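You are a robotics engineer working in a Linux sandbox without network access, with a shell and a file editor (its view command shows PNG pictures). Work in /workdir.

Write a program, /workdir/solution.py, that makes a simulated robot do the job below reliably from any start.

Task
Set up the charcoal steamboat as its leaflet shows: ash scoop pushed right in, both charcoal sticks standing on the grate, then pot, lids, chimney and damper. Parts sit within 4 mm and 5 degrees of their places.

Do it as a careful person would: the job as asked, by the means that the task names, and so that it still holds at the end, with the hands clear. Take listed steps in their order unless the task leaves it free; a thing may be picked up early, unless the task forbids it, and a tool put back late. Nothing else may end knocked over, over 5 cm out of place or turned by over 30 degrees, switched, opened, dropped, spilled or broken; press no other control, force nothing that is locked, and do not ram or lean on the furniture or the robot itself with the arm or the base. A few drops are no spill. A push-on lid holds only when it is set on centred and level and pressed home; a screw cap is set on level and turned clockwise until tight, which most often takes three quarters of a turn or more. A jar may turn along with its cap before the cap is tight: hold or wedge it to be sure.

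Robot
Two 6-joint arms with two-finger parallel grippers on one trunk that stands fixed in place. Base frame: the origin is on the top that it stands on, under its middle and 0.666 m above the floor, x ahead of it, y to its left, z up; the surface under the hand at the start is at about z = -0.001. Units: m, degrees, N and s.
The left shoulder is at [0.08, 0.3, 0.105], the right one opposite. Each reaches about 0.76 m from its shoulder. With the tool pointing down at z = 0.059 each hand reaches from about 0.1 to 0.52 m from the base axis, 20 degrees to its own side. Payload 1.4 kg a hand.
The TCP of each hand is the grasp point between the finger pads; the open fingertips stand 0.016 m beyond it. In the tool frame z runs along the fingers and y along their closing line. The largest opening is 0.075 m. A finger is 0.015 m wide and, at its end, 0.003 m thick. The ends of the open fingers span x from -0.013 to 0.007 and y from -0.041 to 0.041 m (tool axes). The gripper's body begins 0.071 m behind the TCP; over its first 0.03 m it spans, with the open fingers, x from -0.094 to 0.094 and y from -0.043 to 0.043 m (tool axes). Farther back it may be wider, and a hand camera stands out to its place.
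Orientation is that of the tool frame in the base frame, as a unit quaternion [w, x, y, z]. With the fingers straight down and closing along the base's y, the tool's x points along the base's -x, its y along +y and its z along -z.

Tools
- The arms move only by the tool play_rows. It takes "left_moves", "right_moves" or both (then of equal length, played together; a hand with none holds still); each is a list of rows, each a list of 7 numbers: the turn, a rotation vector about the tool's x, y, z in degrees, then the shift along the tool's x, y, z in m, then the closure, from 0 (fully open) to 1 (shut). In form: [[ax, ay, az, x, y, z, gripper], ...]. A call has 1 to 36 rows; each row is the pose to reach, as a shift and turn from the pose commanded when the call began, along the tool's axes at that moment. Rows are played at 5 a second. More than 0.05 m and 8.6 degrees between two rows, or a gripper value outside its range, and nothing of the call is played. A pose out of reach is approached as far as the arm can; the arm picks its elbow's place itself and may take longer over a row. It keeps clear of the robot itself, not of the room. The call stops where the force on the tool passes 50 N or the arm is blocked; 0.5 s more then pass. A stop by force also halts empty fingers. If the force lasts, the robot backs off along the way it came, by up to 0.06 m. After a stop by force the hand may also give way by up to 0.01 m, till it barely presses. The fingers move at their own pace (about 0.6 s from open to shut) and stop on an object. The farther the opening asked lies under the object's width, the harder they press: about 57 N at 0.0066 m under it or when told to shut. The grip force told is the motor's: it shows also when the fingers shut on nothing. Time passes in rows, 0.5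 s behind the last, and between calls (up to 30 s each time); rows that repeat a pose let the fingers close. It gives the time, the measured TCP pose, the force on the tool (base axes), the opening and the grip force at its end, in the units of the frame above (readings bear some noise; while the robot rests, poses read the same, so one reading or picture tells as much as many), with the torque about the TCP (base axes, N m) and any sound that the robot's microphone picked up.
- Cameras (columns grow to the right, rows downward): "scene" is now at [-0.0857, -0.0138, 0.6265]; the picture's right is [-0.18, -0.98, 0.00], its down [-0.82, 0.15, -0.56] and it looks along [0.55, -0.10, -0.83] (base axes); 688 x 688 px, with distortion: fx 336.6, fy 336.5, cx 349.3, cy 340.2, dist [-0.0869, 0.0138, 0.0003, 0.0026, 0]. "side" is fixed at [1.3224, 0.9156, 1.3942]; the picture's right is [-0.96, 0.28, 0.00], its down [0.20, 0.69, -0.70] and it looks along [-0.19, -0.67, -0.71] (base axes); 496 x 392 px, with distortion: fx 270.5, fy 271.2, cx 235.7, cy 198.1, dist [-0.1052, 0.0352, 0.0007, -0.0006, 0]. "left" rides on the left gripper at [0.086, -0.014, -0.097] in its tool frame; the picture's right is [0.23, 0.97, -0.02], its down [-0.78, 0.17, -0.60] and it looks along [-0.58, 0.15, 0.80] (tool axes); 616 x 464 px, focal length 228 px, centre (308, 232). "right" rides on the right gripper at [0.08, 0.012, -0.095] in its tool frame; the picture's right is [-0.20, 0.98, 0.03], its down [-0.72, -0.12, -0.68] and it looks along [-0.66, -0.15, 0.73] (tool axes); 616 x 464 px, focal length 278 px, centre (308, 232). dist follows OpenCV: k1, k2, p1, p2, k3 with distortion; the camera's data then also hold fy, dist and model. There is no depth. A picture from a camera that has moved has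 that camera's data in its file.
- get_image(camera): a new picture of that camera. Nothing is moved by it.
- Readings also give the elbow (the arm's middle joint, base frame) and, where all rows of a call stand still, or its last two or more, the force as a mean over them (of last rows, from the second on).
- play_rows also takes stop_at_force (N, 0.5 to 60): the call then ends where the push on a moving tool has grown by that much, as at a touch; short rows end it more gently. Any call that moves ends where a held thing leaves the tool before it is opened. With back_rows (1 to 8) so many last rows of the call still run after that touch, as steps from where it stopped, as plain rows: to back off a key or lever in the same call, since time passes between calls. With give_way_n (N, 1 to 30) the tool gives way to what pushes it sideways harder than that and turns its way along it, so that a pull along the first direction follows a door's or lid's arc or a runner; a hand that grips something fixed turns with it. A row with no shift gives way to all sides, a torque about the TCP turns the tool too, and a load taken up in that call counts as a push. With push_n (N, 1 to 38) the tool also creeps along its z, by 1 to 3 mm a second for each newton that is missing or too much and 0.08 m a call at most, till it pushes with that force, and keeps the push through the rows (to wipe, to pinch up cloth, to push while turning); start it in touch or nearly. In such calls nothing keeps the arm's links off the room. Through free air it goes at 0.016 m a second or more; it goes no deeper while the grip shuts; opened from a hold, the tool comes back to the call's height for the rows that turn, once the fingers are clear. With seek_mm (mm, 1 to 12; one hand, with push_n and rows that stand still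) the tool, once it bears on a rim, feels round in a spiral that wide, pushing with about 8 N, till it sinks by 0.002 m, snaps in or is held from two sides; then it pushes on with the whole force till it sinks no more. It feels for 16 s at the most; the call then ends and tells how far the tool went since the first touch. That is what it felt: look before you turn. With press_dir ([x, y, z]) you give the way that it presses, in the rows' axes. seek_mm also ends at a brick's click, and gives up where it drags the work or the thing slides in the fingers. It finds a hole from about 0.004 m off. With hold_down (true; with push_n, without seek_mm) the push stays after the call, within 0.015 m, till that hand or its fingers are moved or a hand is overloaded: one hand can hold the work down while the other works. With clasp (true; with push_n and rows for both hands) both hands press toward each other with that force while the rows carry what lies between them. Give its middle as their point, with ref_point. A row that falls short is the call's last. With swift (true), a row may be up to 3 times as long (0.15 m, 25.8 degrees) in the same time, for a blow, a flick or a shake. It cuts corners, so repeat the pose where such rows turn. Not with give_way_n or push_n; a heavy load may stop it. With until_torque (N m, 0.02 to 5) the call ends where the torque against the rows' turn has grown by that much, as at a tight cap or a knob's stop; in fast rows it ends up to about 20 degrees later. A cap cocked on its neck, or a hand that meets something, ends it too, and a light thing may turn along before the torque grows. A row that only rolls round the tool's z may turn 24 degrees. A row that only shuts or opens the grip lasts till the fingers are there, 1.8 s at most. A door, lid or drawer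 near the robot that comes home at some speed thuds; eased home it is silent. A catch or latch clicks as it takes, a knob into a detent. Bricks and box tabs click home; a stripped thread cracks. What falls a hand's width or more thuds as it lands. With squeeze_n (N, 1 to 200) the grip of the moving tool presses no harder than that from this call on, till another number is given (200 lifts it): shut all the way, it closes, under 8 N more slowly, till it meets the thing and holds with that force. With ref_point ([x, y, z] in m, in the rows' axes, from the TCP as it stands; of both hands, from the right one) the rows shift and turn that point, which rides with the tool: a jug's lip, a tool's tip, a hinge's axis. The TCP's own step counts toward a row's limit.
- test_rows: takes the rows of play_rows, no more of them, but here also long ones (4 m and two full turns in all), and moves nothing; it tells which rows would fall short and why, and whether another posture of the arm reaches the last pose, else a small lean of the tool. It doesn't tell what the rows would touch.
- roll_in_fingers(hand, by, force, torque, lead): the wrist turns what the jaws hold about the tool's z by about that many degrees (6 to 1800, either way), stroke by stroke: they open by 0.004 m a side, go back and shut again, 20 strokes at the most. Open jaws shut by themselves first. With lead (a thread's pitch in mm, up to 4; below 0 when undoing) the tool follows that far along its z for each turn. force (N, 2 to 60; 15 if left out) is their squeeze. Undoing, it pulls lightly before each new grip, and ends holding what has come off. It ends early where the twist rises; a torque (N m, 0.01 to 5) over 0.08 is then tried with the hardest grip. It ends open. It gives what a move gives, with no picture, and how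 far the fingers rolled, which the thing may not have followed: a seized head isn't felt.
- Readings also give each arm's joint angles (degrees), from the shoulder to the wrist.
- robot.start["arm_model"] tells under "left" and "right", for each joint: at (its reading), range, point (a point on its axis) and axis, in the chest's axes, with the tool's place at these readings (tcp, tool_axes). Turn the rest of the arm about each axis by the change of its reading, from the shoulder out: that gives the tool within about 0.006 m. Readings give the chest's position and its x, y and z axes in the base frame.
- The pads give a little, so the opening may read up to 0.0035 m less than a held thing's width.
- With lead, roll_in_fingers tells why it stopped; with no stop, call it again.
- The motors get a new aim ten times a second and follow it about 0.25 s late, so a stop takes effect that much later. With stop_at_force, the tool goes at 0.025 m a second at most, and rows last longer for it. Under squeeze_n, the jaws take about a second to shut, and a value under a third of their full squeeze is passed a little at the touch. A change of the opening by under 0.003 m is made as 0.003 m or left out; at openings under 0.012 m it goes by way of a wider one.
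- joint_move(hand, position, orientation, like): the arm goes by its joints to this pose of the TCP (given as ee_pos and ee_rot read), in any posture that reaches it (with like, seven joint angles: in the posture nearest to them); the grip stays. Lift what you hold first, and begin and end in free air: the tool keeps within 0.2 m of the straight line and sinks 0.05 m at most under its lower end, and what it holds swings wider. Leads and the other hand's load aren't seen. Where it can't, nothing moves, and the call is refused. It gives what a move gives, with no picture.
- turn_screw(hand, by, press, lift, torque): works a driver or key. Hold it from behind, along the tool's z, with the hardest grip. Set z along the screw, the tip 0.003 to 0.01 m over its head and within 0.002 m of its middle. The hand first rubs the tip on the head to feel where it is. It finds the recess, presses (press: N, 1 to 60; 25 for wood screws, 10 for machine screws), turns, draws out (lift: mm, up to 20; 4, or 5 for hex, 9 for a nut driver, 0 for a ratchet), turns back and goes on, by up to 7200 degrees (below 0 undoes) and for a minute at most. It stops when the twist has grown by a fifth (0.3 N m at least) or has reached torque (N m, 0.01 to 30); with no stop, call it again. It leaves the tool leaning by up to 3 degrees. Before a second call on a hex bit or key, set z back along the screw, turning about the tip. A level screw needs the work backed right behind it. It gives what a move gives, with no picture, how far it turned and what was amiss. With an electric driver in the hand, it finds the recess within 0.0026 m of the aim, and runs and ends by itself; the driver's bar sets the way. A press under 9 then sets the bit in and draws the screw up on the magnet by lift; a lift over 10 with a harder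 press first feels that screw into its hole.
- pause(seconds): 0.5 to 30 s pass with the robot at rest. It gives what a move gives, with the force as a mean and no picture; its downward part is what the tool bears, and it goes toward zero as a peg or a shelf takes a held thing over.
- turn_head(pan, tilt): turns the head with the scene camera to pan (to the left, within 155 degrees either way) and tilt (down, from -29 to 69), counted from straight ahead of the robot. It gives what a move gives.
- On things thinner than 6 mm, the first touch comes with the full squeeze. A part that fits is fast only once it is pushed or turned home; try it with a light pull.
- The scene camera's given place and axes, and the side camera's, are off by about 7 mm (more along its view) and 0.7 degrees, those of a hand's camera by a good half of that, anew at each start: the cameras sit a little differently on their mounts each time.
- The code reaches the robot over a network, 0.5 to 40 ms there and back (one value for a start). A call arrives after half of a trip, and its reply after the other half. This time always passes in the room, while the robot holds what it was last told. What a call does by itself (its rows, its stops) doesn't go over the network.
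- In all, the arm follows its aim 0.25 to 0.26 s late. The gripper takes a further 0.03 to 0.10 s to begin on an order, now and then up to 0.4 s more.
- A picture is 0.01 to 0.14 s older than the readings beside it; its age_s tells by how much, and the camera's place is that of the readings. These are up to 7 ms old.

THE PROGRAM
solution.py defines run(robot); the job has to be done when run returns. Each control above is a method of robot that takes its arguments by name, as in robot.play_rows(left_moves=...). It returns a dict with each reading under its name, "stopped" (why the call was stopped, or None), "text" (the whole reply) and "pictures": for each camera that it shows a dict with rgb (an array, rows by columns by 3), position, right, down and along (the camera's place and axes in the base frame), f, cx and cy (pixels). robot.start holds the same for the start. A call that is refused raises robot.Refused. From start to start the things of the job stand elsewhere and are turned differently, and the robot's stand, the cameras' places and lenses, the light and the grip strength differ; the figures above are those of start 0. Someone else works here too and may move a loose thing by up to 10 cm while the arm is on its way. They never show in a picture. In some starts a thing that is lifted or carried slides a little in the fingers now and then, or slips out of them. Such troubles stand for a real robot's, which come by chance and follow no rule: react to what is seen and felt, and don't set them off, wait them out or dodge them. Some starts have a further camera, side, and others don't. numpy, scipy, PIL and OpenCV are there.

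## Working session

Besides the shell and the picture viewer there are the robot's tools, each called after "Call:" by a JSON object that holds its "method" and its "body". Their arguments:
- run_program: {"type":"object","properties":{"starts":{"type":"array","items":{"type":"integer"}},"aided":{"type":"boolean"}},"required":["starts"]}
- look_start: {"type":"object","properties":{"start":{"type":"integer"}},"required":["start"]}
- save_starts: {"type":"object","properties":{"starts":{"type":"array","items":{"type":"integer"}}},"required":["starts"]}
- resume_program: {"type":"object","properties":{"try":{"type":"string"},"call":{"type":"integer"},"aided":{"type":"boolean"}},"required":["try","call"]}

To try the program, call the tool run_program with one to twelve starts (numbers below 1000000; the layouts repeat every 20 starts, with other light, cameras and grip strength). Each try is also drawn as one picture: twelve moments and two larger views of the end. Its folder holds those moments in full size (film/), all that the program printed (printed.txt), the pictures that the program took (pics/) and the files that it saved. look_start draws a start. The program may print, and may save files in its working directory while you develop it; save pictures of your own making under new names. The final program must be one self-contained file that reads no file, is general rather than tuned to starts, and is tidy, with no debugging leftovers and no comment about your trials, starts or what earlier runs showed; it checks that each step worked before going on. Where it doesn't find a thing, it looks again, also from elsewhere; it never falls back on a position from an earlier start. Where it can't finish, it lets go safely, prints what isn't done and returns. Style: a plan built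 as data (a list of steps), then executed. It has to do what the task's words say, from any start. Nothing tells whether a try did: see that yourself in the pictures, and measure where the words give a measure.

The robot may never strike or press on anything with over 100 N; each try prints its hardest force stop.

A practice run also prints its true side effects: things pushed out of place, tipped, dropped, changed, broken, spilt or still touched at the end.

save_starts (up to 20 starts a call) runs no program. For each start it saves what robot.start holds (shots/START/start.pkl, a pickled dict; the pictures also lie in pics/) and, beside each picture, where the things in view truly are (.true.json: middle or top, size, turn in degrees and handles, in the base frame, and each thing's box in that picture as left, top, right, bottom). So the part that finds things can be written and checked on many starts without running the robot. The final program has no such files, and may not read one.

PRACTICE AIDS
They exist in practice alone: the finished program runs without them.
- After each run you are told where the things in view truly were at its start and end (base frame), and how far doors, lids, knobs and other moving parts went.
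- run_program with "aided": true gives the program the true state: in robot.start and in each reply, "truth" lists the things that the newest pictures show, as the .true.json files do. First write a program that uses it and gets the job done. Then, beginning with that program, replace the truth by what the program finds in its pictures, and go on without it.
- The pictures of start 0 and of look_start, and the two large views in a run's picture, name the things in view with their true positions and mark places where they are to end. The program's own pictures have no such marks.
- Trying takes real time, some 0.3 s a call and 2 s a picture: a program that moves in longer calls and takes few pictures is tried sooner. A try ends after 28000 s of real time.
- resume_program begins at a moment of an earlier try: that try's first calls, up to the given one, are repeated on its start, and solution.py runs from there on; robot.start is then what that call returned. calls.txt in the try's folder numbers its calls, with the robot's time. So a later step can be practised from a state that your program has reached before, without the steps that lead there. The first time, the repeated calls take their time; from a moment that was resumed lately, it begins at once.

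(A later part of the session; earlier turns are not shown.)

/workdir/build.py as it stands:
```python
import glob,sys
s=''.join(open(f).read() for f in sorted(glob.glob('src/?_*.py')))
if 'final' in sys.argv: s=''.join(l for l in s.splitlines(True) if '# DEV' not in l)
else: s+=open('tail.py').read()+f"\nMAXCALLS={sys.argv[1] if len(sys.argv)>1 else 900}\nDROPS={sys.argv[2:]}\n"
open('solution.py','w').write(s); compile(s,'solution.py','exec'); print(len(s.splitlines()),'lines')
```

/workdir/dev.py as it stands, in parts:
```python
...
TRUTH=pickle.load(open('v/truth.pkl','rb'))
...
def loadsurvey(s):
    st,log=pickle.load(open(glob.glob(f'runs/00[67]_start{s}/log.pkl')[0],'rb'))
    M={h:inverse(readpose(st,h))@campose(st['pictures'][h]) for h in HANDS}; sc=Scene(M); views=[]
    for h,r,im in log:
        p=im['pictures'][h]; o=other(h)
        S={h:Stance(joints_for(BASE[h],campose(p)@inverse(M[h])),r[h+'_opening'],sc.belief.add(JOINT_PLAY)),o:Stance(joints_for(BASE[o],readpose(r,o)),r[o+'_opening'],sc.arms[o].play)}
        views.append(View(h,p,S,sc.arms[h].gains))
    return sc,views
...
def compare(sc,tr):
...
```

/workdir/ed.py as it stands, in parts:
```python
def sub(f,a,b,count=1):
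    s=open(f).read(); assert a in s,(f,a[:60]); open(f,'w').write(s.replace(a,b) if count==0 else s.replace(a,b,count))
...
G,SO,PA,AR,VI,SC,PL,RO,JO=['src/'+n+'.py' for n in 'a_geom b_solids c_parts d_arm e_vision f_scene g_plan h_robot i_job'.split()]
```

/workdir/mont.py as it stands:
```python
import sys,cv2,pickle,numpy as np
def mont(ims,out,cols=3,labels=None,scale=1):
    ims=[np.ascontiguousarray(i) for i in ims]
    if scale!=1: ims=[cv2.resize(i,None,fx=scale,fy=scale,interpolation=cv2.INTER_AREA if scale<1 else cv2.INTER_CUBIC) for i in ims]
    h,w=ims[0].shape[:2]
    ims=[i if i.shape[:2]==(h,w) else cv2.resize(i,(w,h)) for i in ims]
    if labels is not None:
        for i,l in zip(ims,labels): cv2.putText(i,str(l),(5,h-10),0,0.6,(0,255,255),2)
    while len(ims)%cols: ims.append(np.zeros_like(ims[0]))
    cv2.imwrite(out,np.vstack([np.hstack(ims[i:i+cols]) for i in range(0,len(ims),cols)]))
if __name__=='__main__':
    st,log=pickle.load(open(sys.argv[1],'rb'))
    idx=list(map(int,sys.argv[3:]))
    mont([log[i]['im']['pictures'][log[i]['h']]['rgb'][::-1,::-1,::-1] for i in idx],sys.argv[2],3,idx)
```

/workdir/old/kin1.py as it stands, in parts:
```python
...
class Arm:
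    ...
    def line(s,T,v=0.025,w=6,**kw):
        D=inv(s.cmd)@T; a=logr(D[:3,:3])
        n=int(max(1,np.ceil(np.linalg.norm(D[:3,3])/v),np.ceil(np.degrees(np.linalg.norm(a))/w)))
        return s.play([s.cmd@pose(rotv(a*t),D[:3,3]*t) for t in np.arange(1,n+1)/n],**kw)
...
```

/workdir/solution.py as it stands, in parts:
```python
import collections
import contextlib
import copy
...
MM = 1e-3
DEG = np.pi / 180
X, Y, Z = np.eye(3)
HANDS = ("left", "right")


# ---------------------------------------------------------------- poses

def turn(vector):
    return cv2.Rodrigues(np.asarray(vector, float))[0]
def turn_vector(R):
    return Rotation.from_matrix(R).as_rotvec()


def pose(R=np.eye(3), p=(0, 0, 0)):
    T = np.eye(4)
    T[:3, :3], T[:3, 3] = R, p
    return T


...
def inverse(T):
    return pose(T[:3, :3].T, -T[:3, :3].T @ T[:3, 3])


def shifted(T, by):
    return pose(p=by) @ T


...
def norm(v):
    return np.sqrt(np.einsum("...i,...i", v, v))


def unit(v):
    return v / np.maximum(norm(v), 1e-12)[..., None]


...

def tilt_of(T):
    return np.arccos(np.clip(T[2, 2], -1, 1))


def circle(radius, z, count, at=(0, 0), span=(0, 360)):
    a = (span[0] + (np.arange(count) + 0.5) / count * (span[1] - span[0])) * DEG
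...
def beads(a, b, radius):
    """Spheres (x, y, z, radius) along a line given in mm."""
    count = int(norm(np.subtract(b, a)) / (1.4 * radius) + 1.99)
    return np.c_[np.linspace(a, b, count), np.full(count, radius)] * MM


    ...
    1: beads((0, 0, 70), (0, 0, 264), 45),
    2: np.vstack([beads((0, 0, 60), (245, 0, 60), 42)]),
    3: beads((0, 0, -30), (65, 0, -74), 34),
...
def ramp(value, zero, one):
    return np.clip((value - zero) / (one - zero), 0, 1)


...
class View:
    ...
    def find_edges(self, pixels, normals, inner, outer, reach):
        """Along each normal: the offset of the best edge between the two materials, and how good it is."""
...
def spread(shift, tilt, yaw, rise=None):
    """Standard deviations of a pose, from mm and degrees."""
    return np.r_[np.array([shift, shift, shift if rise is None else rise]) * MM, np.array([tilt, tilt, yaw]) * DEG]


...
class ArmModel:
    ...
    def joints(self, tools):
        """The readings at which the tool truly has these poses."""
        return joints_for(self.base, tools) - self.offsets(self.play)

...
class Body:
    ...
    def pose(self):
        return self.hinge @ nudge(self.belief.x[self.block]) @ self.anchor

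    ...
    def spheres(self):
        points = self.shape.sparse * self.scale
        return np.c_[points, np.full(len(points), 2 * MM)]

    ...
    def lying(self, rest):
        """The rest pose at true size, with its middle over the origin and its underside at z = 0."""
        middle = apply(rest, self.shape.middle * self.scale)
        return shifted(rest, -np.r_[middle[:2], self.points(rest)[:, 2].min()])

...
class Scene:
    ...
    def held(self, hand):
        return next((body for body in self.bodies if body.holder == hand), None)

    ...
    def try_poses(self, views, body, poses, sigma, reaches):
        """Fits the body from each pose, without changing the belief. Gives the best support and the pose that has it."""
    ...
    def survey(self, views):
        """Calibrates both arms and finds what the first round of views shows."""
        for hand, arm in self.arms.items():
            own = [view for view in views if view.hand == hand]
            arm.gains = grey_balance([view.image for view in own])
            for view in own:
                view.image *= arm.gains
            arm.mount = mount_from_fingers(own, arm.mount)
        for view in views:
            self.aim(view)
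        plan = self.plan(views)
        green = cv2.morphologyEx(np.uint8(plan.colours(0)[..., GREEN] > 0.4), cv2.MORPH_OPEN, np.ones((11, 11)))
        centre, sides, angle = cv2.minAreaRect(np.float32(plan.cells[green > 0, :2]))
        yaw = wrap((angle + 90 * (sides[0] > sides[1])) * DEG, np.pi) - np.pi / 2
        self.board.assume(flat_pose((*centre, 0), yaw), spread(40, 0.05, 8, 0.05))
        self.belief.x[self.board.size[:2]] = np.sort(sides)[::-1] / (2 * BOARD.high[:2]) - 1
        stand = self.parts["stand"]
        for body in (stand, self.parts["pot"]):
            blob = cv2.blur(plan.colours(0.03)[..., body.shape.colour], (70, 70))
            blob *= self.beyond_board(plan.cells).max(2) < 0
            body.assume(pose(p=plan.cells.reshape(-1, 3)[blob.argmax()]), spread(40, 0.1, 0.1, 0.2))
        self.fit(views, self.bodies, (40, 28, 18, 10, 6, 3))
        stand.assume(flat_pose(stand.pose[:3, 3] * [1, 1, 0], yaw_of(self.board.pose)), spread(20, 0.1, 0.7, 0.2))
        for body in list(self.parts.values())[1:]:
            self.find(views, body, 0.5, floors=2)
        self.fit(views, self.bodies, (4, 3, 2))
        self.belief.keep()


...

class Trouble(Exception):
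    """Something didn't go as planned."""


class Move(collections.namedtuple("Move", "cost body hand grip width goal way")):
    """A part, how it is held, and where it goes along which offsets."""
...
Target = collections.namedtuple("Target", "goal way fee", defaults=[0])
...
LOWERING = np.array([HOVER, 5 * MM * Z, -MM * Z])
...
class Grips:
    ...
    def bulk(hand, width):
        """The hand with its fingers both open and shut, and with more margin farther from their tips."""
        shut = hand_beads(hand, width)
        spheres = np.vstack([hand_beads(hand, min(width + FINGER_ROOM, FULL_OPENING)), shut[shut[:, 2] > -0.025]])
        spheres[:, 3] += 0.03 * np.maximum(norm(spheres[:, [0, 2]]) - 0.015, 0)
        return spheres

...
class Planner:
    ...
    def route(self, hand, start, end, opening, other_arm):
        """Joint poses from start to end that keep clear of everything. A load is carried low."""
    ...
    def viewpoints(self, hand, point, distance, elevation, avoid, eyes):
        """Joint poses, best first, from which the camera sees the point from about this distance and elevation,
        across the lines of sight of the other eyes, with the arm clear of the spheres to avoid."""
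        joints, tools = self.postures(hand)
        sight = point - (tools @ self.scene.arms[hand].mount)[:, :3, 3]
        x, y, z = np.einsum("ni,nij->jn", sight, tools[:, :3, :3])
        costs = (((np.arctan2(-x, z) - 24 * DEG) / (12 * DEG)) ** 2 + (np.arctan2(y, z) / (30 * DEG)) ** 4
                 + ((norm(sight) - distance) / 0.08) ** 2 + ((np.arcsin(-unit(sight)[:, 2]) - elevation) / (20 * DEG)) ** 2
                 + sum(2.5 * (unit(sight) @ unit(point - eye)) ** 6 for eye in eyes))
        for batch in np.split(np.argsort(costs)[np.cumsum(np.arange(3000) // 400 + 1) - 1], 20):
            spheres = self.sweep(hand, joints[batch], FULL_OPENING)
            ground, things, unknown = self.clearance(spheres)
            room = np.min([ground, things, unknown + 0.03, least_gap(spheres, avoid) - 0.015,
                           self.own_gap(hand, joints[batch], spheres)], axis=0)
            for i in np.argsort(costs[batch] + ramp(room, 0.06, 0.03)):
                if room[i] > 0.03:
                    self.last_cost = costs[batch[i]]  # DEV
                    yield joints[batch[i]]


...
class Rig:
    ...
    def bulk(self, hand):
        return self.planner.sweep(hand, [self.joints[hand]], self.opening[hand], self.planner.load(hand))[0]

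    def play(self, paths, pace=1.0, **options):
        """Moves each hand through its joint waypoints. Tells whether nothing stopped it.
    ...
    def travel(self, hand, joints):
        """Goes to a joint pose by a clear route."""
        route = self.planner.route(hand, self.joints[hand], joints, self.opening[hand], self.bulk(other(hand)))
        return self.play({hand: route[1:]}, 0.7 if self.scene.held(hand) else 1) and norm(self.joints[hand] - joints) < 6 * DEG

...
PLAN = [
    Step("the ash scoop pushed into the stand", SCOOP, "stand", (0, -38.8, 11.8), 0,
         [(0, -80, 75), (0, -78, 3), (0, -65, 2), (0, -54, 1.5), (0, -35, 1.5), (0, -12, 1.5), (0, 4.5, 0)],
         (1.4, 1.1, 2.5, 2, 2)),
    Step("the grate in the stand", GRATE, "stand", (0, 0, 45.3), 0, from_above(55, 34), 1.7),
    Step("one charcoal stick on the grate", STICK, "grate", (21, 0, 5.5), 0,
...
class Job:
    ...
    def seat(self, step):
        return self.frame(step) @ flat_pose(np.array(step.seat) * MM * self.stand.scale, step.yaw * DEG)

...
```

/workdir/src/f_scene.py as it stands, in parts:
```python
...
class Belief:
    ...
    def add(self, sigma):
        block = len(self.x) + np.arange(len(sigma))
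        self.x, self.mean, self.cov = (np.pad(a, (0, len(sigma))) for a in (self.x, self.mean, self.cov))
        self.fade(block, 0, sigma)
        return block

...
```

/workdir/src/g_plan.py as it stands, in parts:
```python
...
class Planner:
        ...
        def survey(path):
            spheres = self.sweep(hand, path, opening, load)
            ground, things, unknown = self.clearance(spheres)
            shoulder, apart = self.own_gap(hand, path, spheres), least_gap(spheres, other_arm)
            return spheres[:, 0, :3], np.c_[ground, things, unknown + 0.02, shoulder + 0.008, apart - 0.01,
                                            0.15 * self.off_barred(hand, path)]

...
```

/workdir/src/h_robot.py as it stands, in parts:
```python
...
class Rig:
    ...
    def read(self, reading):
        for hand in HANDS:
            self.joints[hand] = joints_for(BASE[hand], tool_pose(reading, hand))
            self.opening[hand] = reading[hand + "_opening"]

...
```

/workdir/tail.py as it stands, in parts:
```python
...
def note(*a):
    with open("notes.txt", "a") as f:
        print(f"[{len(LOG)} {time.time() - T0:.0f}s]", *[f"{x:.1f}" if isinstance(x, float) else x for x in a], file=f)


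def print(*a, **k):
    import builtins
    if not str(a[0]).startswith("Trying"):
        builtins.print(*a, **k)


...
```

```bash
cd /workdir && cat src/i_job.py
```

```text
# ---------------------------------------------------------------- the job

Step = collections.namedtuple("Step", "what shape on seat yaw way aim inward", defaults=[0])


def from_above(*heights):
    return [(0, 0, height) for height in (*heights, -1.5)]


# A seat is in mm and degrees, from the part that takes it and along the stand's axes.
# A way lists offsets from the seat; between its first and its last, the part is lined up to within `aim` mm.
# A part with play is drawn `inward` by that share of its way to the stand's axis, so that offsets don't add up.
PLAN = [
    Step("the ash scoop pushed into the stand", SCOOP, "stand", (0, -38.8, 11.8), 0,
         [(0, -80, 75), (0, -78, 3), (0, -65, 2), (0, -54, 1.5), (0, -35, 1.5), (0, -12, 1.5), (0, 4.5, 0)],
         (1.4, 1.1, 2.5, 2, 2)),
    Step("the grate in the stand", GRATE, "stand", (0, 0, 45.3), 0, from_above(55, 34), 1.7),
    Step("one charcoal stick on the grate", STICK, "grate", (21, 0, 5.5), 0,
         [(5, 0, 61), (4, 0, 27), *from_above(5)], 2, 0.5),
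    Step("the other charcoal stick on the grate", STICK, "grate", (-21, 0, 5.5), 0,
         [(-5, 0, 61), (-4, 0, 27), *from_above(5)], 2, 0.5),
    Step("the pot on the stand", POT, "stand", (0, 0, 66), 0, from_above(48, 14, 3), 1.1),
    Step("one half lid on the pot", LID, "pot", (0.4, 0, 61.9), 90, from_above(47, 13, 5), 1.3, 0.4),
    Step("the other half lid on the pot", LID, "pot", (-0.4, 0, 61.9), -90, from_above(47, 13, 5), 1.3, 0.4),
    Step("the chimney on the pot", CHIMNEY, "pot", (0, 0, 91.5), 0, from_above(40, 22), 0.9),
    Step("the damper in the chimney", DAMPER, "chimney", (0, 0, 64.3), 0, from_above(32, 13, 3), 1.2, 0.5),
]
SWAYS = 0, 1.5 * MM, 1.5 * MM, 2.5 * MM
ATTEMPTS = 14
SQUEEZE = 35
THIN = 6.5 * MM
TOLERANCE = 4 * MM, 5 * DEG


def sidestep(catches, forward):
    """A small level offset across the way that keeps off those at which a part has caught."""
    offsets = corners(*[np.arange(-3, 3.1, 0.25) * MM] * 2, [0])
    across = np.diag([1, 1, 0]) @ (np.eye(3) - np.outer(forward, forward)) @ np.diag([1, 1, 0])
    odds = np.exp(-0.5 * (norm(offsets) / (1.5 * MM)) ** 2)
    for catch in catches:
        odds *= ramp(norm((offsets - catch) @ across), -0.5 * MM, 2.5 * MM)
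    return offsets[odds.argmax()]


class Job:
    """Carries out the plan's steps and checks each of them with the cameras."""

    def __init__(self, robot):
        self.rig = Rig(robot)
        self.scene, self.planner = self.rig.scene, self.rig.planner
        self.stand = self.scene.parts["stand"]
        self.unloaded_lead, self.allowance = None, 1

    # ------------------------------------------------------------ judging

    def where(self, body):
        return self.rig.tool(body.holder) @ body.pose if body.holder else body.pose

    def frame(self, step):
        origin = self.scene.parts[step.on].pose[:3, 3]
        return flat_pose(origin + step.inward * (self.stand.pose[:3, 3] - origin) * [1, 1, 0], yaw_of(self.stand.pose))

    def seat(self, step):
        return self.frame(step) @ flat_pose(np.array(step.seat) * MM * self.stand.scale, step.yaw * DEG)

    def way(self, step):
        return np.array(step.way) * MM * self.stand.scale @ self.frame(step)[:3, :3].T

    def off(self, body, goal, forward=0 * Z):
        """How far a part is from a goal: the shift of its middle or of its forward end, and the angle."""
        T, shape = self.where(body), body.shape
        point = (shape.middle + (shape.high - shape.middle) * (forward @ T[:3, :3])) * body.scale
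        goal = max(body.alike(goal), key=lambda alike: np.trace(alike[:3, :3].T @ T[:3, :3]))
        turned = twist_between(T, goal)[3:]
        return apply(T, point) - apply(goal, point), norm(turned if shape.period else turned[:2])

    def misfit(self, body, goal):
        """How far a part is from a goal, as a share of the tolerance."""
        shift, angle = self.off(body, goal)
        return np.divide((norm(shift * [1, 1, 0.7]), angle), TOLERANCE).max()

    def seated(self, step):
        """The part that sits in the step's seat, if any."""
        return next((body for body in self.scene.bodies
                     if body.base and body.shape is step.shape and self.misfit(body, self.seat(step)) < 1), None)

    def spare(self, shape):
        taken = [self.seated(step) for step in PLAN]
        return [body for body in self.scene.bodies if body.shape is shape and body not in taken]

    # ------------------------------------------------------------ seeing

    def look_round(self, points, distance, elevation, earlier=()):
        """Views of each point from the empty hands, each from another side."""
        views, hands = list(earlier), [hand for hand in HANDS if not self.scene.held(hand)]
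        for point, hand in itertools.product(points, hands):
            with contextlib.suppress(Trouble):
                self.rig.face(hand, point, distance, elevation, [view.camera[:3, 3] for view in views[-4:]])
                views += self.rig.look(hand)
        return views

    def inspect(self, body):
        """Tells whether fresh views show a part about where it is believed to be."""
        body.doubt(spread(1.5, 1.5, 2) if body is not self.stand else spread(1.5, 0, 0.5, 0))
        views = self.look_round([body.middle], 0.22, 45 * DEG)
        return bool(views) and self.scene.confirm(views, body, spread(4, 4, 4) if body is not self.stand else PUSHED)

    def search(self, body):
        """Looks for a part, first round where it was last, then all over the board. Tells whether it was found."""
        board, last, views = self.scene.board, body.middle * [1, 1, 0.3], []
        all_over = apply(board.pose, corners((-0.75, 0, 0.75), (-1, 0.5), [0]) * BOARD.high * board.scale)
        seats = [self.seat(step) for step in PLAN if step.shape is body.shape and self.seated(step) in (None, body)]
        for points, needed in (([last], 0.72), ([last] * 2, 0.6), (all_over, 0.5)):
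            views = self.look_round(points, 0.28, 60 * DEG, views)
            snapshot(self.scene, views, 2, body)  # DEV
            if views and self.scene.find(views, body, needed, None, seats):
                self.scene.fit(self.scene.best_views(views, body, 5), [body], (3, 2), fresh=False)
                self.scene.belief.keep()
                body.doubt(spread(1, 0.1, 1, 0.3))
                note("found", body.name, body.middle / MM, yaw_of(body.pose) / DEG, tilt_of(body.pose) / DEG)  # DEV
                return True
        return False

    def take_stock(self):
        """Searches for the parts that are lost, and looks again at those that may have been moved."""
        for body in sorted(self.scene.parts.values(), key=lambda body: body.known):
            if not body.known or (body.suspect and not body.holder and not self.inspect(body)):
                body.known = self.search(body) or bool(body.base) or body is self.stand
            body.suspect = False

    def lose(self, body, why):
        body.assume(self.where(body), spread(4, 4, 4))
        body.known = False
        for near in self.scene.bodies:
            if near.shape is STICK and norm((near.middle - body.middle)[:2]) < body.shape.radius + 0.05:
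                near.suspect = True
        raise Trouble(f"the {body.name} {why}")

    def watch_loose(self, hand, body):
        """Looks whether a part is still where it was."""
        body.doubt(spread(1.5, 0.1, 2, 0.2))
        before = body.middle
        if not self.scene.confirm(self.rig.look(hand), body, NUDGED) or norm(body.middle - before) > 0.02:
            self.lose(body, "isn't where it was")

    def seen_in_hand(self, views, body):
        for swings in ((-20, -10, 0, 10, 20), (-50, -40, -30, 30, 40, 50)):
            slid = [nudge(np.array([x * MM, 0, z * MM, 0, swing * DEG, 0])) @ body.pose
                    for x, z in ((0, 0), (0, 8), (7, 3), (-7, 3)) for swing in swings]
            if self.scene.confirm(views, body, SLIDE, slid):
                return True
        return False

    def watch_held(self, move, *hands):
        """Feels whether a part is still in the fingers, and looks how it sits there and where the stand is."""
        if self.rig.slipped[move.hand] or self.rig.opening[move.hand] < 0.7 * (move.width - THIN):
            self.lose(move.body, "has left the fingers")
        views = self.rig.look(*hands)
        if not self.seen_in_hand(views, move.body) and move.width < THIN:
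            self.lose(move.body, "isn't to be seen in the fingers")
        self.scene.confirm(views, self.stand, PUSHED)

    # ------------------------------------------------------------ handling

    def close_on(self, move):
        """Lowers the open fingers round a part and shuts them."""
        rig, body, hand = self.rig, move.body, move.hand
        rig.glide(hand, backed_off(body.pose @ move.grip, 0.03))
        for _ in range(3):
            arrived = rig.glide(hand, body.pose @ move.grip)
            self.watch_loose(hand, body)
            if not arrived:
                self.planner.bar(hand, rig.joints[hand])
                raise Trouble(f"the fingers don't get down to the {body.name}")
            if norm(twist_between(rig.tool(hand), body.pose @ move.grip)[:3]) < 1.6 * MM:
                break
        rig.set_fingers(hand, 0, squeeze_n=200 if body.shape is POT else SQUEEZE)
        note("opening", rig.opening[hand] / MM, "for", move.width / MM)  # DEV
        if abs(rig.opening[hand] + MM - move.width) > 6 * MM:
            self.lose(body, "isn't between the fingers")
        body.assume(inverse(rig.tool(hand)) @ body.pose, spread(1.2, 2.5, 2.5), hand)

    def fetch(self, move):
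        """Sends the other hand to watch the goal, and picks the part up."""
        rig, body, hand, arm = self.rig, move.body, move.hand, self.scene.arms[move.hand]
        stations = arm.joints(np.array([backed_off(body.pose @ move.grip), shifted(move.goal @ move.grip, move.way[0]),
                                        move.goal @ move.grip]))
        swept = self.planner.sweep(hand, resample(stations, 15 * DEG), move.width,
                                   [moved_beads(inverse(move.grip), body.spheres)])
        rig.face(other(hand), move.goal[:3, 3], 0.2, 35 * DEG, [(move.goal @ move.grip @ arm.mount)[:3, 3]], swept)
        if not rig.travel_first(hand, stations[0]):
            rig.look(hand)
            raise Trouble(f"the {hand} arm was stopped on its way")
        self.watch_loose(hand, body)
        rig.set_fingers(hand, move.width + FINGER_ROOM)
        try:
            self.close_on(move)
        except Trouble:
            rig.set_fingers(hand, max(move.width + FINGER_ROOM, rig.opening[hand] + 3 * MM))
            rig.glide(hand, backed_off(rig.tool(hand)))
            raise
        self.unloaded_lead = rig.lead[hand]
        rig.glide(hand, shifted(rig.tool(hand), HOVER), guard=None)
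        rig.allow_for_sag(hand)
        self.watch_held(move, hand)
        if norm(twist_between(move.grip, inverse(body.pose)) / SLIDE * [1, 0, 1, 0, 1, 0]) > 2.5:
            if np.isinf(self.planner.costs_as_held(body, move.width, [move.goal], move.way)[0]):
                raise Trouble(f"the {body.name} has slid too far in the fingers")

    def line_up(self, move, goal, aim, sway, hemmed_in):
        """Steers a held part to a pose by sight; `goal` gives that pose as it is believed to be.
        Tells whether the part got there without catching on anything."""
        body, forward = move.body, move.forward
        for _ in range(6):
            arrived = self.rig.glide(move.hand, goal() @ inverse(body.pose), sway=sway * hemmed_in)
            self.watch_held(move, *HANDS)
            shift, angle = self.off(body, goal(), forward)
            note("line up", shift / MM, angle / DEG)  # DEV
            lag = -shift @ forward
            caught = hemmed_in and (lag > 3.3 * MM or norm(shift) > 8 * MM or angle > 8 * DEG)
            if caught or not arrived or self.stand.suspect or norm(shift) > 0.025:
                return False
            if norm(shift + 0.55 * lag * forward) < aim and angle < 1.5 * DEG:
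                break
        return True

    def lead_in(self, move, goal, aims, allowance, sway, catches):
        """Follows the way from its first offset to its last. Tells whether the part has gone home;
        if it hasn't, its offset is added to the catches and it is drawn back as it came."""
        rig, body, hand, trail = self.rig, move.body, move.hand, []
        way = move.way + sidestep(catches, move.forward)
        for offset, aim in zip(way[1:-1], np.broadcast_to(aims, len(way) - 2) * MM):
            trail.append(rig.tool(hand))
            if not self.line_up(move, functools.partial(goal, offset), aim, sway, len(trail) > 1):
                break
        else:
            trail.append(rig.tool(hand))
            rig.glide(hand, goal(way[-1]) @ inverse(body.pose), sway=sway)
            self.watch_held(move, *HANDS)
            note("sits?", body.name, self.off(body, goal())[0] / MM, self.off(body, goal())[1] / DEG)  # DEV
            if self.misfit(body, goal()) < allowance:
                return True
        catches.append(self.off(body, goal(), move.forward)[0])
        note("RETREAT", catches[-1] / MM, sidestep(catches, move.forward) / MM)  # DEV
        for T in reversed(trail):
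            rig.glide(hand, T)
        return False

    def deliver(self, move, frame=pose, aims=3, allowance=1.3):
        """Brings the held part along its way to the goal, which stays fixed to the frame, and lets go of it."""
        rig, body, hand = self.rig, move.body, move.hand

        def goal(offset=0 * Z):
            return shifted(frame() @ move.goal, offset)

        start, catches = goal(move.way[0]), []
        arrived = rig.travel_first(hand, self.scene.arms[hand].joints(start @ inverse(body.pose)))
        for sway in SWAYS:
            self.watch_held(move, *HANDS)
            if not arrived:
                raise Trouble(f"the {hand} arm was stopped on its way")
            if self.stand.suspect or norm(twist_between(start, goal(move.way[0]))[:3]) > 0.025:
                raise Trouble("the stand isn't where it was")
            rig.allow_for_sag(hand)
            if norm(self.off(body, goal(move.way[0]))[0][:2]) > 3 * MM:
                rig.glide(hand, goal(move.way[0]) @ inverse(body.pose))
            if self.lead_in(move, goal, aims, allowance, sway, catches):
                return self.let_go(hand, move.way[0][2])
        self.planner.bar(hand, self.scene.arms[hand].joints(goal() @ inverse(body.pose)))
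        raise Trouble(f"the {body.name} doesn't go home")

    def let_go(self, hand, rise):
        """Lets the ground take the part's weight, opens, rises, and looks whether it and its twin have stayed."""
        rig, body = self.rig, self.scene.held(hand)
        sag, rig.lead[hand] = rig.lead[hand] - self.unloaded_lead, self.unloaded_lead
        if norm(sag) > DEG:
            rig.glide(hand, rig.tool(hand))
        body.assume(self.where(body), spread(1.2, 1.5, 2))
        rig.set_fingers(hand, rig.opening[hand] + FINGER_ROOM)
        rig.glide(hand, backed_off(rig.tool(hand), rise))
        views = rig.look(*HANDS)
        for twin in self.scene.bodies:
            if twin.base and twin.shape is body.shape:
                twin.suspect = not self.scene.confirm(views, twin, spread(3, 0.5, 4, 0.5))
        if not self.scene.confirm(views, body, spread(3, 4, 4)):
            self.lose(body, "didn't stay where it was put")

    def set_down(self, body):
        """Puts a held part on the nearest free place that the hand can reach, at rest if it can."""
        hand, width = body.holder, self.rig.opening[body.holder]
        self.rig.glide(hand, shifted(self.rig.tool(hand), HOVER))
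        now = self.where(body)
        for rest in (body.nearest_rest(now)[0], now):
            places = sorted(self.planner.free_places(body, rest),
                            key=lambda place: norm(twist_between(place, now) * [5, 5, 5, 1, 1, 1]))[:150]
            costs = self.planner.costs_as_held(body, width, places, LOWERING)
            if np.isfinite(costs).any():
                return self.deliver(Move(0, body, hand, None, width, places[costs.argmin()], LOWERING))
        raise Trouble(f"there is no room for the {body.name}")

    def withdraw(self):
        """Gets both hands empty and out of the way."""
        for body in filter(None, map(self.scene.held, HANDS)):
            self.set_down(body)
        for hand in sorted(HANDS, key=lambda hand: -self.rig.tool(hand)[2, 3]) * 2:
            with contextlib.suppress(Trouble):
                self.rig.park(hand)

    # ------------------------------------------------------------ steps

    def accept(self, step):
        """Takes a part as seated if it is seen so. One that seems just off is first looked at from other sides."""
        for body in self.spare(step.shape):
            if self.allowance < self.misfit(body, self.seat(step)) < 1.6:
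                self.inspect(body)
            seat = self.seat(step)
            if self.misfit(body, seat) < 3: note("SITS?", body.name, self.off(body, seat)[0] / MM, self.off(body, seat)[1] / DEG)  # DEV
            if self.misfit(body, seat) < self.allowance:
                T = max(body.alike(body.pose), key=lambda alike: alike[2, 2])
                body.assume(flat_pose((*T[:2, 3], seat[2, 3]), yaw_of(T)), spread(0.7, 0.1, 0.7, 0.4), base=self.stand)
                return True
        return False

    def make_way(self, steps):
        """A move that gets the part of a later step out of where the earlier ones would hem it in, if there is one."""
        foreseen = {}
        for step in steps:
            body = next((body for body in self.spare(step.shape) if body not in foreseen), None)
            if body and (move := self.planner.out_of_the_way(body, self.seat(step), self.way(step), foreseen)):
                return move
            foreseen[body] = self.seat(step)

    def next_move(self, step, *later_steps):
        if step.shape is POT and (move := self.make_way([step, *later_steps])):
            return move
        moves = [self.planner.toward_seat(body, self.seat(step), self.way(step)) for body in self.spare(step.shape)]
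        if not moves:
            raise Trouble(f"no part is to be seen for {step.what}")
        return min(moves, key=lambda move: move.cost)

    def advance(self, step, *later_steps):
        """Makes one move toward the step's end. A part that was let go at a slant has to be found again."""
        move, frame = self.next_move(step, *later_steps), functools.partial(self.frame, step)
        body, from_frame = move.body, inverse(frame()) @ move.goal
        note("MOVE", move.body.name, move.hand, "cost", move.cost, "to", move.goal[:3, 3] / MM, "tilt", np.arctan2(*-(move.goal @ move.grip)[2, [0, 2]]) / DEG, "width", move.width / MM, "slant", tilt_of(body.pose) / DEG, tilt_of(move.goal) / DEG)  # DEV
        if np.isinf(move.cost):
            self.lose(body, "can't be taken where it seems to be")
        self.fetch(move)
        if move.way is LOWERING:
            self.deliver(move)
            body.known = np.allclose(body.nearest_rest(move.goal)[0][2, :3], move.goal[2, :3], atol=0.02)
        else:
            self.deliver(move._replace(goal=from_frame), frame, step.aim, self.allowance)

    def perform(self, plan):
        """Works on the first step that isn't done, until all are. Only late attempts may use up the tolerance."""
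        tries, troubled = collections.Counter(), False
        while step := next((step for step in plan if not self.seated(step)), None):
            tries[step.what] += 1
            if tries[step.what] > ATTEMPTS:
                raise Trouble("all attempts failed")
            self.allowance = min(0.65 + 0.05 * tries[step.what], 0.95)
            try:
                self.take_stock()
                if troubled:
                    self.withdraw()
                troubled = False
                if all(map(self.seated, plan[:plan.index(step)])) and not self.accept(step):
                    self.advance(*plan[plan.index(step):])
            except Trouble as trouble:
                print(f"Trying again, as {trouble}.")
                note("TROUBLE", trouble)  # DEV
                troubled = True

    def finish(self):
        """Withdraws. A part that finds no place is lowered until it is borne, and left there."""
        try:
            self.withdraw()
        except Trouble:
            for body in filter(None, map(self.scene.held, HANDS)):
                with contextlib.suppress(Trouble):
                    height = body.points(self.where(body))[:, 2].min()
                    self.rig.glide(body.holder, shifted(self.rig.tool(body.holder), -height * Z), guard=GUARD / 2)
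                    self.let_go(body.holder, HOVER[2])
            with contextlib.suppress(Trouble):
                self.withdraw()


def run(robot):
    job = Job(robot)
    try:
        job.rig.survey()
        job.perform(PLAN)
    except Trouble as trouble:
        print(f"Stopping, as {trouble}.")
    job.finish()
    missing = [step.what for step in PLAN if not job.seated(step)]
    print("Not done: " + "; ".join(missing) + "." if missing else "The steamboat is set up.")
```

```bash
cd /workdir && cat dev.py; cat ev.py; ls runs | tail -30
```

```text
import os; os.environ['OMP_NUM_THREADS']=os.environ['OPENBLAS_NUM_THREADS']='1'
import glob,pickle,time,sys
for f in sorted(glob.glob('src/?_*.py')): exec(compile(open(f).read(),f,'exec'))
cv2.setNumThreads(1)
from mont import mont
np.set_printoptions(precision=2,suppress=True,linewidth=220)
TRUTH=pickle.load(open('v/truth.pkl','rb'))
def readpose(r,h):
    q=list(r[h+'_ee_rot']); return pose(Rotation.from_quat(q[1:]+q[:1]).as_matrix(),r[h+'_ee_pos'])
def campose(p): return pose(Rotation.from_matrix(np.array([p['right'],p['down'],p['along']]).T).as_matrix(),p['position'])
def loadsurvey(s):
    st,log=pickle.load(open(glob.glob(f'runs/00[67]_start{s}/log.pkl')[0],'rb'))
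    M={h:inverse(readpose(st,h))@campose(st['pictures'][h]) for h in HANDS}; sc=Scene(M); views=[]
    for h,r,im in log:
        p=im['pictures'][h]; o=other(h)
        S={h:Stance(joints_for(BASE[h],campose(p)@inverse(M[h])),r[h+'_opening'],sc.belief.add(JOINT_PLAY)),o:Stance(joints_for(BASE[o],readpose(r,o)),r[o+'_opening'],sc.arms[o].play)}
        views.append(View(h,p,S,sc.arms[h].gains))
    return sc,views
def draw(sc,v,z=1):
    im=cv2.resize(np.uint8(np.clip(v.image[:,:,::-1],0,255)*np.where(v.free,1,.75)[...,None]),None,fx=z,fy=z,interpolation=cv2.INTER_CUBIC)
    for b in sc.bodies:
        l=sc.outline(v,b)
        if not len(l.points): continue
        g=v.find_edges(*l[1:5],np.full(len(l.points),1.5))[1]
        for u,w in zip((l.pixels+.5)*z-.5,g): cv2.circle(im,tuple(np.round(u*16).astype(int)),14,(255,60,0) if w>.12 else (255,0,255),-1,cv2.LINE_AA,4)
    return im[::-1,::-1]
def truescale(tr):
    t={x['name'].split()[-1]:x for x in tr}
    return np.sum([t['pot']['size'][0],t['pot']['size'][1],t['stand']['size'][0],t['lid']['size'][0]])/(.25+.2062+.1696+.1945),np.sum([t[n]['size'][2] for n in('pot','stand','chimney','grate')])/(.11+.07415+.07317+.04677)
def compare(sc,tr):
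    bs=[b for b in sc.parts.values() if b.known and not b.holder]; A=np.array([b.middle for b in bs])
    ts=[min([x for x in tr if x['name'].endswith(b.name.split()[-1])],key=lambda x:norm(x['centre']-b.middle)) for b in bs]; B=np.array([t['centre'] for t in ts])
    a,b=A[:,0]+1j*A[:,1],B[:,0]+1j*B[:,1]; w=np.ones(len(a))
    for i in range(8):
        ma,mb=np.average(a,weights=w),np.average(b,weights=w); th=np.angle((w*(b-mb)*np.conj(a-ma)).sum()); e=(a-ma)*np.exp(1j*th)+mb-b; w=1/(1+(abs(e)/.002)**2)
    dz=A[:,2]-B[:,2]; dz-=np.median(dz); out={}
    for bd,t,x,z in zip(bs,ts,e,dz):
        out[bd.name]=(abs(x)*1000,z*1000,wrap(yaw_of(bd.pose)+th-t['yaw']*DEG,bd.shape.period)/DEG if bd.shape.period and not t['tilt'] else 0,tilt_of(bd.pose)/DEG-t['tilt'])
    return out
def restore(s):
    sc,views=loadsurvey(s); x,bs,M=pickle.load(open(f'v/S{s}.pkl','rb'))
    for h,a in sc.arms.items():
        a.mount=M[h]; own=[v for v in views if v.hand==h]; a.gains=grey_balance([v.image for v in own])
        for v in own: v.image*=a.gains
    sc.belief.x=x.copy(); sc.belief.mean=x.copy(); sc.belief.cov*=1e-3
    for n,b in [('board',sc.board),*sc.parts.items()]:
        b.assume(bs[n][1],spread(1,.1,1,.2)); b.known=bs[n][0]
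    for v in views: sc.aim(v)
    return sc,views
Body.base=None; Body.suspect=False
def note(*a): pass
def snapshot(*a): pass
class Run:
    def __init__(s,name):
        s.dir=sorted(glob.glob(f'runs/*_start{name}') or glob.glob(f'runs/{name}'))[-1]
        class U(pickle.Unpickler):
            def persistent_load(u,k): return globals()[k]
        s.start,s.log,s.snaps=U(open(s.dir+'/log.pkl','rb')).load()
    def picture(s,call):
        (h,p),=s.log[call][2]['pictures'].items(); return dict(p,rgb=cv2.imdecode(p['rgb'],1))
    def snap(s,i):
        import copy
        kind,n,sc,vs,name=s.snaps[i]; sc=pickle.loads(pickle.dumps(sc)); views=[]
        sc.board.shape=BOARD
        for k,b in sc.parts.items(): b.shape=PARTS[k]
        for call,h,st,cam in vs:
            v=View(h,s.picture(call),st,sc.arms[h].gains); v.call=call; sc.aim(v); views.append(v)
            if kind==2: v.camera=cam
        return sc,views
    def truth(s,i): return [t for call,*_ in s.snaps[i][3][-2:] for t in s.log[call][2].get('truth',[])]
def crop(sc,v,name,size=600,margin=1.3,marks=True):
    b=sc.parts[name]; u=v.project(b.points(sc.pose_in(v,b))); u=np.clip(u,0,[616,464]); c=(u.min(0)+u.max(0))/2; n=int(max(np.ptp(u,axis=0).max()*margin,40)); z=size/n
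    im=cv2.warpAffine(np.uint8(np.clip(v.image[:,:,::-1]/255,0,1)**.8*255*np.where(v.free,1,.8)[...,None]),np.array([[z,0,size/2-z*c[0]],[0,z,size/2-z*c[1]]]),(size,size),flags=cv2.INTER_CUBIC)
    for b in sc.bodies if marks else ():
        l=sc.outline(v,b)
        if not len(l.points): continue
        g=v.find_edges(*l[1:5],np.full(len(l.points),1.5))[1]
        for u,w in zip((l.pixels-c)*z+size/2,g): cv2.circle(im,tuple(np.round(u*16).astype(int)),18,(255,60,0) if w>.12 else (0,255,0),-1,cv2.LINE_AA,4)
    return im[::-1,::-1]
from dev import *
np.set_printoptions(precision=1)
def lasttruth(R):
    last={}
    for n,k,r in R.log:
        g=collections.defaultdict(list)
        for t in r.get('truth') or []: g[t['name'].split()[-1]].append(t)
        for name,ts in g.items():
            if len(ts)>=len(last.get(name,[])): last[name]=ts
    return last
if __name__=='__main__':
  for a in sys.argv[1:]:
    R=Run(a); L=lasttruth(R); st=L['stand'][0]; sx,sz=truescale([v[0] for v in L.values()]); S=np.array([sx,sx,sz])
    F=flat_pose(np.array(st['centre'])-Z*st['size'][2]/2,st['yaw']*DEG); sc=R.snaps[-1][2]
    print(a,f'scale {sx:.3f} {sz:.3f} est',sc.parts['pot'].scale[1:].round(3).tolist(),end=' ')
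    for n,per in(('scoop',360),('grate',180),('stick',60),('pot',180),('lid',90),('chimney',0),('damper',0)):
        for t in L[n]:
            p=apply(inverse(F),t['centre'])/S/MM; p[2]-=t['size'][2]/2/sz/MM
            print(f"{n[:4]}({p[0]:.1f},{p[1]:.1f},{p[2]:.1f}|{wrap(t['yaw']-st['yaw'],per) if per else 0:.0f},{t['tilt']:.0f})",end=' ')
    print()
016_start36
016_start37
016_start38
016_start39
017_start20
017_start21
017_start22
017_start25
017_start26
017_start29
018_start40
018_start41
018_start43
018_start47
018_start49
018_start50
018_start52
018_start54
019_start42
019_start44
019_start45
019_start46
019_start48
019_start51
019_start53
019_start55
019_start56
019_start57
019_start58
019_start59
```

```bash
cd /workdir && cat > t30.py <<'EOF'
from dev import *
for s in map(int,sys.argv[1:]):
    t=time.time(); sc,views=loadsurvey(s); sc.survey(views); c=compare(sc,TRUTH[s])
    miss=[n for n,b in sc.parts.items() if not b.known]
    print(s,f'{time.time()-t:.0f}s','miss',miss,'worst',max(c,key=lambda n:c[n][0]),round(max(v[0] for v in c.values()),1),'scoop',np.round(c.get('scoop',[]),1),flush=True)
EOF
(python t30.py 0 1 2 3 4 5 6 7 8 9 > v/t30a.txt 2>&1 &); python t30.py 10 11 12 13 14 15 16 17 18 19; sleep 10; cat v/t30a.txt
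```

```text
Traceback (most recent call last):
  File "/workdir/t30.py", line 3, in <module>
    t=time.time(); sc,views=loadsurvey(s); sc.survey(views); c=compare(sc,TRUTH[s])
                            ~~~~~~~~~~^^^
  File "/workdir/dev.py", line 12, in loadsurvey
    st,log=pickle.load(open(glob.glob(f'runs/00[67]_start{s}/log.pkl')[0],'rb'))
                            ~~~~~~~~~~~~~~~~~~~~~~~~~~~~~~~~~~~~~~~~~~^^^
IndexError: list index out of rangeTraceback (most recent call last):
  File "/workdir/t30.py", line 3, in <module>
    t=time.time(); sc,views=loadsurvey(s); sc.survey(views); c=compare(sc,TRUTH[s])
                            ~~~~~~~~~~^^^
  File "/workdir/dev.py", line 12, in loadsurvey
    st,log=pickle.load(open(glob.glob(f'runs/00[67]_start{s}/log.pkl')[0],'rb'))
                            ~~~~~~~~~~~~~~~~~~~~~~~~~~~~~~~~~~~~~~~~~~^^^
IndexError: list index out of range
```

```bash
cd /workdir && ls -d runs/00[67]* | tr '\n' ' '; (python t30.py 20 21 22 23 24 25 26 27 28 29 > v/t30a.txt 2>&1 &); python t30.py 30 31 32 33 34 35 36 37 38 39; sleep 10; cat v/t30a.txt
```

```text
runs/006_start20 runs/006_start21 runs/006_start22 runs/006_start23 runs/006_start24 runs/006_start25 runs/006_start26 runs/006_start27 runs/006_start28 runs/006_start29 runs/007_start30 runs/007_start31 runs/007_start32 runs/007_start33 runs/007_start34 runs/007_start35 runs/007_start36 runs/007_start37 runs/007_start38 runs/007_start39 30 16s miss [] worst pot 0.8 scoop [ 0.7 -0.2 -0.1  0.1]
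31 17s miss [] worst second stick 1.3 scoop [ 0.9 -1.   0.   0. ]
32 15s miss [] worst second lid 1.1 scoop [ 0.1 -0.3  0.4  0. ]
33 16s miss [] worst second lid 1.3 scoop [1.1 0.3 0.1 0.1]
34 15s miss [] worst damper 0.9 scoop [ 0.1 -0.5  0.4  0.1]
35 18s miss [] worst first lid 1.7 scoop [0.4 0.1 0.4 0.2]
36 18s miss [] worst second lid 2.9 scoop [ 1.2 -0.3  0.2  0. ]
37 18s miss [] worst grate 1.0 scoop [ 0.5 -0.7 -0.4  0.1]
38 18s miss [] worst second lid 2.1 scoop [ 0.7 -0.3 -0.1  0. ]
39 18s miss [] worst second stick 1.4 scoop [1.  0.3 0.3 0. ]
20 14s miss [] worst second lid 2.7 scoop [ 1.1 -0.4  0.4  0.1]
21 18s miss [] worst first lid 1.4 scoop [ 0.8 -0.6  0.2  0. ]
22 15s miss [] worst second lid 1.4 scoop [ 0.6 -1.   0.5  0. ]
23 15s miss [] worst second lid 1.5 scoop [ 0.6 -0.   0.2  0.1]
24 16s miss [] worst first stick 0.9 scoop [ 0.5 -0.3 -0.3  0.1]
25 17s miss [] worst second lid 0.8 scoop [ 0.7 -0.3 -0.3  0. ]
26 17s miss [] worst first stick 1.6 scoop [ 0.8 -0.8 -0.2  0. ]
27 18s miss [] worst second lid 1.2 scoop [ 0.3 -0.4  0.4  0.1]
28 17s miss [] worst second lid 1.2 scoop [ 0.3 -0.2 -0.   0. ]
29 18s miss [] worst second stick 1.4 scoop [ 0.8 -0.5  0.   0.1]
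```

```bash
cd /workdir && cp -r src old/src_019b && python build.py final && awk '{ if (length($0) > 120) print FILENAME":"FNR": "length($0)": "$0 }' solution.py; python -m pyflakes solution.py 2>&1 | head; grep -n "note(\|snapshot\|last_cost\|DEV" solution.py; python build.py 800; cat ed.py
```

```text
1982 lines
solution.py:573: 121:         gaps, good = self.find_edges(line.pixels, line.normals, line.inner, line.outer, np.full(len(line.pixels), reach))
solution.py:808: 121:         return inverse(self.lying(rest)) @ shifted(self.lying(slant), (before - after)[after[:, 2].argmin()] * [1, 1, 0])
solution.py:979: 121:         """Where a loose part may lie, the board first: for each floor a plan that shows it, its height and its cells."""
solution.py:1018: 121:         """Fits the body from each pose, without changing the belief. Gives the best support and the pose that has it."""
solution.py:1035: 125:             better, T = self.try_poses(views, body, [body.pose, *(others if share < 0.65 else ())], sigma, (16, 10, 6, 3, 2))
solution.py:1056: 125:         kinds = [(body.shape.rests[:usual], spread(4, 0.1, 8, 0.5), 0), (body.shape.rests[usual:], spread(4, 2, 8, 1), 0.04)]
solution.py:1145: 121:     """Ways to hold a part: for each the hand, its pose in the part's frame, the width, a cost and the hand's spheres."""
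solution.py:1170: 121:                 cost = hold.cost + (tilt - 5 * DEG) ** 2 + 2 * ramp(gaps[norm(bulk[:, [0, 2]]) > 0.035].min(), 8 * MM, 0)
solution.py:1299: 121:             targets += [Target(place @ T, LOWERING, fee + 2 * norm(turn_vector(T[:3, :3]))) for T in tippings if fee < 9]
solution.py:1396: 123:                  + ((norm(sight) - distance) / 0.08) ** 2 + ((np.arcsin(-unit(sight)[:, 2]) - elevation) / (20 * DEG)) ** 2
solution.py:1482: 124:         tools = {hand: timed(hand, [self.commanded[hand], *(path + self.lead[hand])], pace) for hand, path in paths.items()}
solution.py:1518: 127:         return self.play({hand: route[1:]}, 0.7 if self.scene.held(hand) else 1) and norm(self.joints[hand] - joints) < 6 * DEG
python3.13: No module named pyflakes
2084 lines
def sub(f,a,b,count=1):
    s=open(f).read(); assert a in s,(f,a[:60]); open(f,'w').write(s.replace(a,b) if count==0 else s.replace(a,b,count))
def between(f,a,b,new):
    s=open(f).read(); i=s.index(a); j=s.index(b,i+1) if b else len(s); open(f,'w').write(s[:i]+new+s[j:])
G,SO,PA,AR,VI,SC,PL,RO,JO=['src/'+n+'.py' for n in 'a_geom b_solids c_parts d_arm e_vision f_scene g_plan h_robot i_job'.split()]
```

```bash
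cd /workdir && cat > t31.py <<'EOF'
import ast,glob,re,collections
s=''.join(open(f).read() for f in sorted(glob.glob('src/?_*.py')))
s=''.join(l for l in s.splitlines(True) if '# DEV' not in l)
t=ast.parse(s)
defs=set()
for n in ast.walk(t):
    if isinstance(n,(ast.FunctionDef,ast.ClassDef)): defs.add(n.name)
    if isinstance(n,ast.Name) and isinstance(n.ctx,ast.Store): defs.add(n.id)
    if isinstance(n,ast.Attribute) and isinstance(n.ctx,ast.Store): defs.add(n.attr)
    if isinstance(n,ast.alias): defs.add((n.asname or n.name))
used=collections.Counter()
for n in ast.walk(t):
    if isinstance(n,ast.Name) and isinstance(n.ctx,ast.Load): used[n.id]+=1
    if isinstance(n,ast.Attribute) and isinstance(n.ctx,ast.Load): used[n.attr]+=1
print([d for d in defs if not used[d]])
for f in ast.walk(t):
    if isinstance(f,ast.FunctionDef):
        loads={n.id for n in ast.walk(f) if isinstance(n,ast.Name) and isinstance(n.ctx,ast.Load)}
        st={n.id for n in ast.walk(f) if isinstance(n,ast.Name) and isinstance(n.ctx,ast.Store)}|{a.arg for a in f.args.args}
        u=st-loads-{'_','self'}
        if u: print(f.name,u)
EOF
python t31.py
```

```text
['_', 'tilt_of', '__init__']
cast {'eye'}
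edges {'eye'}
```

```bash
cd /workdir && cat > e2.py <<'EOF'
from ed import *
sub(G,'import collections\n','''"""Sets up the charcoal steamboat with two arms.

The hand cameras first look over the table. Models of the parts are fitted to the edges in the pictures, which
also gives the arms' own errors. Then the steps of PLAN are carried out in order: one hand takes the part and
leads it in while both cameras watch, and a step counts as done only once the part is seen in its seat.
A part that has been moved or has slipped is searched for and taken again.
"""
import collections
''')
sub(G,'''def tilt_of(T):
    return np.arccos(np.clip(T[2, 2], -1, 1))


''','')
T='''

def tilt_of(T):
    return np.arccos(np.clip(T[2, 2], -1, 1))
'''
sub('tail.py','\n\ndef note(*a):',T+'\n\ndef note(*a):')
sub('dev.py','def note(*a): pass\n','def note(*a): pass\ndef tilt_of(T): return np.arccos(np.clip(T[2, 2], -1, 1))\n')
sub(AR,"2: np.vstack([beads((0, 0, 60), (245, 0, 60), 42)]),","2: beads((0, 0, 60), (245, 0, 60), 42),")
sub(VI,'''        gaps, good = self.find_edges(line.pixels, line.normals, line.inner, line.outer, np.full(len(line.pixels), reach))
''','''        reaches = np.full(len(line.pixels), reach)
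        gaps, good = self.find_edges(line.pixels, line.normals, line.inner, line.outer, reaches)
''')
sub(SC,'''        return inverse(self.lying(rest)) @ shifted(self.lying(slant), (before - after)[after[:, 2].argmin()] * [1, 1, 0])
''','''        edge = after[:, 2].argmin()
        return inverse(self.lying(rest)) @ shifted(self.lying(slant), (before - after)[edge] * [1, 1, 0])
''')
sub(SC,'"""Where a loose part may lie, the board first: for each floor a plan that shows it, its height and its cells."""','"""Where a loose part may lie, the board first: for each floor a plan of it, its height and its cells."""')
sub(SC,'"""Fits the body from each pose, without changing the belief. Gives the best support and the pose that has it."""','"""Fits the body from each pose, without changing the belief. Gives the best support and its pose."""')
sub(SC,'''            better, T = self.try_poses(views, body, [body.pose, *(others if share < 0.65 else ())], sigma, (16, 10, 6, 3, 2))
''','''            poses = [body.pose, *(others if share < 0.65 else ())]
            better, T = self.try_poses(views, body, poses, sigma, (16, 10, 6, 3, 2))
''')
sub(SC,'''        kinds = [(body.shape.rests[:usual], spread(4, 0.1, 8, 0.5), 0), (body.shape.rests[usual:], spread(4, 2, 8, 1), 0.04)]
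''','''        kinds = [(body.shape.rests[:usual], spread(4, 0.1, 8, 0.5), 0),
                 (body.shape.rests[usual:], spread(4, 2, 8, 1), 0.04)]
''')
sub(SC,'''        centre, sides, angle = cv2.minAreaRect(''','''        if not green.any():
            raise Trouble("the board isn't to be seen")
        centre, sides, angle = cv2.minAreaRect(''')
sub(PL,'''class Trouble(Exception):
    """Something didn't go as planned."""


''','')
sub(G,'''HANDS = ("left", "right")
''','''HANDS = ("left", "right")


class Trouble(Exception):
    """Something didn't go as planned."""
''')
sub(PL,'''"""Ways to hold a part: for each the hand, its pose in the part's frame, the width, a cost and the hand's spheres."""''','''"""Ways to hold a part: for each the hand, its pose and spheres in the part's frame, the width and a cost."""''')
sub(PL,'''                cost = hold.cost + (tilt - 5 * DEG) ** 2 + 2 * ramp(gaps[norm(bulk[:, [0, 2]]) > 0.035].min(), 8 * MM, 0)
''','''                palm_gap = gaps[norm(bulk[:, [0, 2]]) > 0.035].min()
                cost = hold.cost + (tilt - 5 * DEG) ** 2 + 2 * ramp(palm_gap, 8 * MM, 0)
''')
sub(PL,'''            targets += [Target(place @ T, LOWERING, fee + 2 * norm(turn_vector(T[:3, :3]))) for T in tippings if fee < 9]
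''','''            if fee < 9:
                targets += [Target(place @ T, LOWERING, fee + 2 * norm(turn_vector(T[:3, :3]))) for T in tippings]
''')
sub(PL,'''        costs = (((np.arctan2(-x, z) - 24 * DEG) / (12 * DEG)) ** 2 + (np.arctan2(y, z) / (30 * DEG)) ** 4
                 + ((norm(sight) - distance) / 0.08) ** 2 + ((np.arcsin(-unit(sight)[:, 2]) - elevation) / (20 * DEG)) ** 2
''','''        steepness = np.arcsin(-unit(sight)[:, 2])
        costs = (((np.arctan2(-x, z) - 24 * DEG) / (12 * DEG)) ** 2 + (np.arctan2(y, z) / (30 * DEG)) ** 4
                 + ((norm(sight) - distance) / 0.08) ** 2 + ((steepness - elevation) / (20 * DEG)) ** 2
''')
sub(RO,'''        """Goes to a joint pose by a clear route."""''','''        """Goes to a joint pose by a clear route. Tells whether it got there."""''')
sub(RO,'''        return self.play({hand: route[1:]}, 0.7 if self.scene.held(hand) else 1) and norm(self.joints[hand] - joints) < 6 * DEG
''','''        unhindered = self.play({hand: route[1:]}, 0.7 if self.scene.held(hand) else 1)
        return unhindered and norm(self.joints[hand] - joints) < 6 * DEG
''')
sub(JO,'''    except Trouble as trouble:
        print(f"Stopping, as {trouble}.")''','''    except Exception as error:  # whatever ends the job, the hands still have to let go and withdraw
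        print(f"Stopping: {error}.")''')
EOF
python e2.py && python build.py final && awk '{ if (length($0) > 120) print FILENAME":"FNR": "length($0)": "$0 }' solution.py; python t31.py; python build.py 800; timeout 550 python mock.py 20 21 22 2>&1 | tail -20
```

```text
1995 lines
solution.py:1494: 124:         tools = {hand: timed(hand, [self.commanded[hand], *(path + self.lead[hand])], pace) for hand, path in paths.items()}
['_', '__init__']
cast {'eye'}
edges {'eye'}
2101 lines
== 20 sc:r-0/2v3 gr:r10/0v9 st:l45/3v0 st:l30/2v1 po:l30/0v2 li:r30/1v1 li:r20/0v2 ch:r40/1v2 da:r30/2v1 282s sim 53s
== 21 sc:r10/2v2 gr:l10/0v1 st:l30/2v1 st:l20/1v1 po:l30/0v2 li:r20/2v1 li:r40/3v2 ch:r40/0v1 da:l50/4v1 310s sim 72s
== 22 sc:r20/2v2 gr:l20/0v1 st:l20/2v1 st:l20/2v1 po:l30/0v3 li:r20/2v1 li:r30/1v2 ch:r45/1v2 da:l50/2v1 283s sim 46s
```

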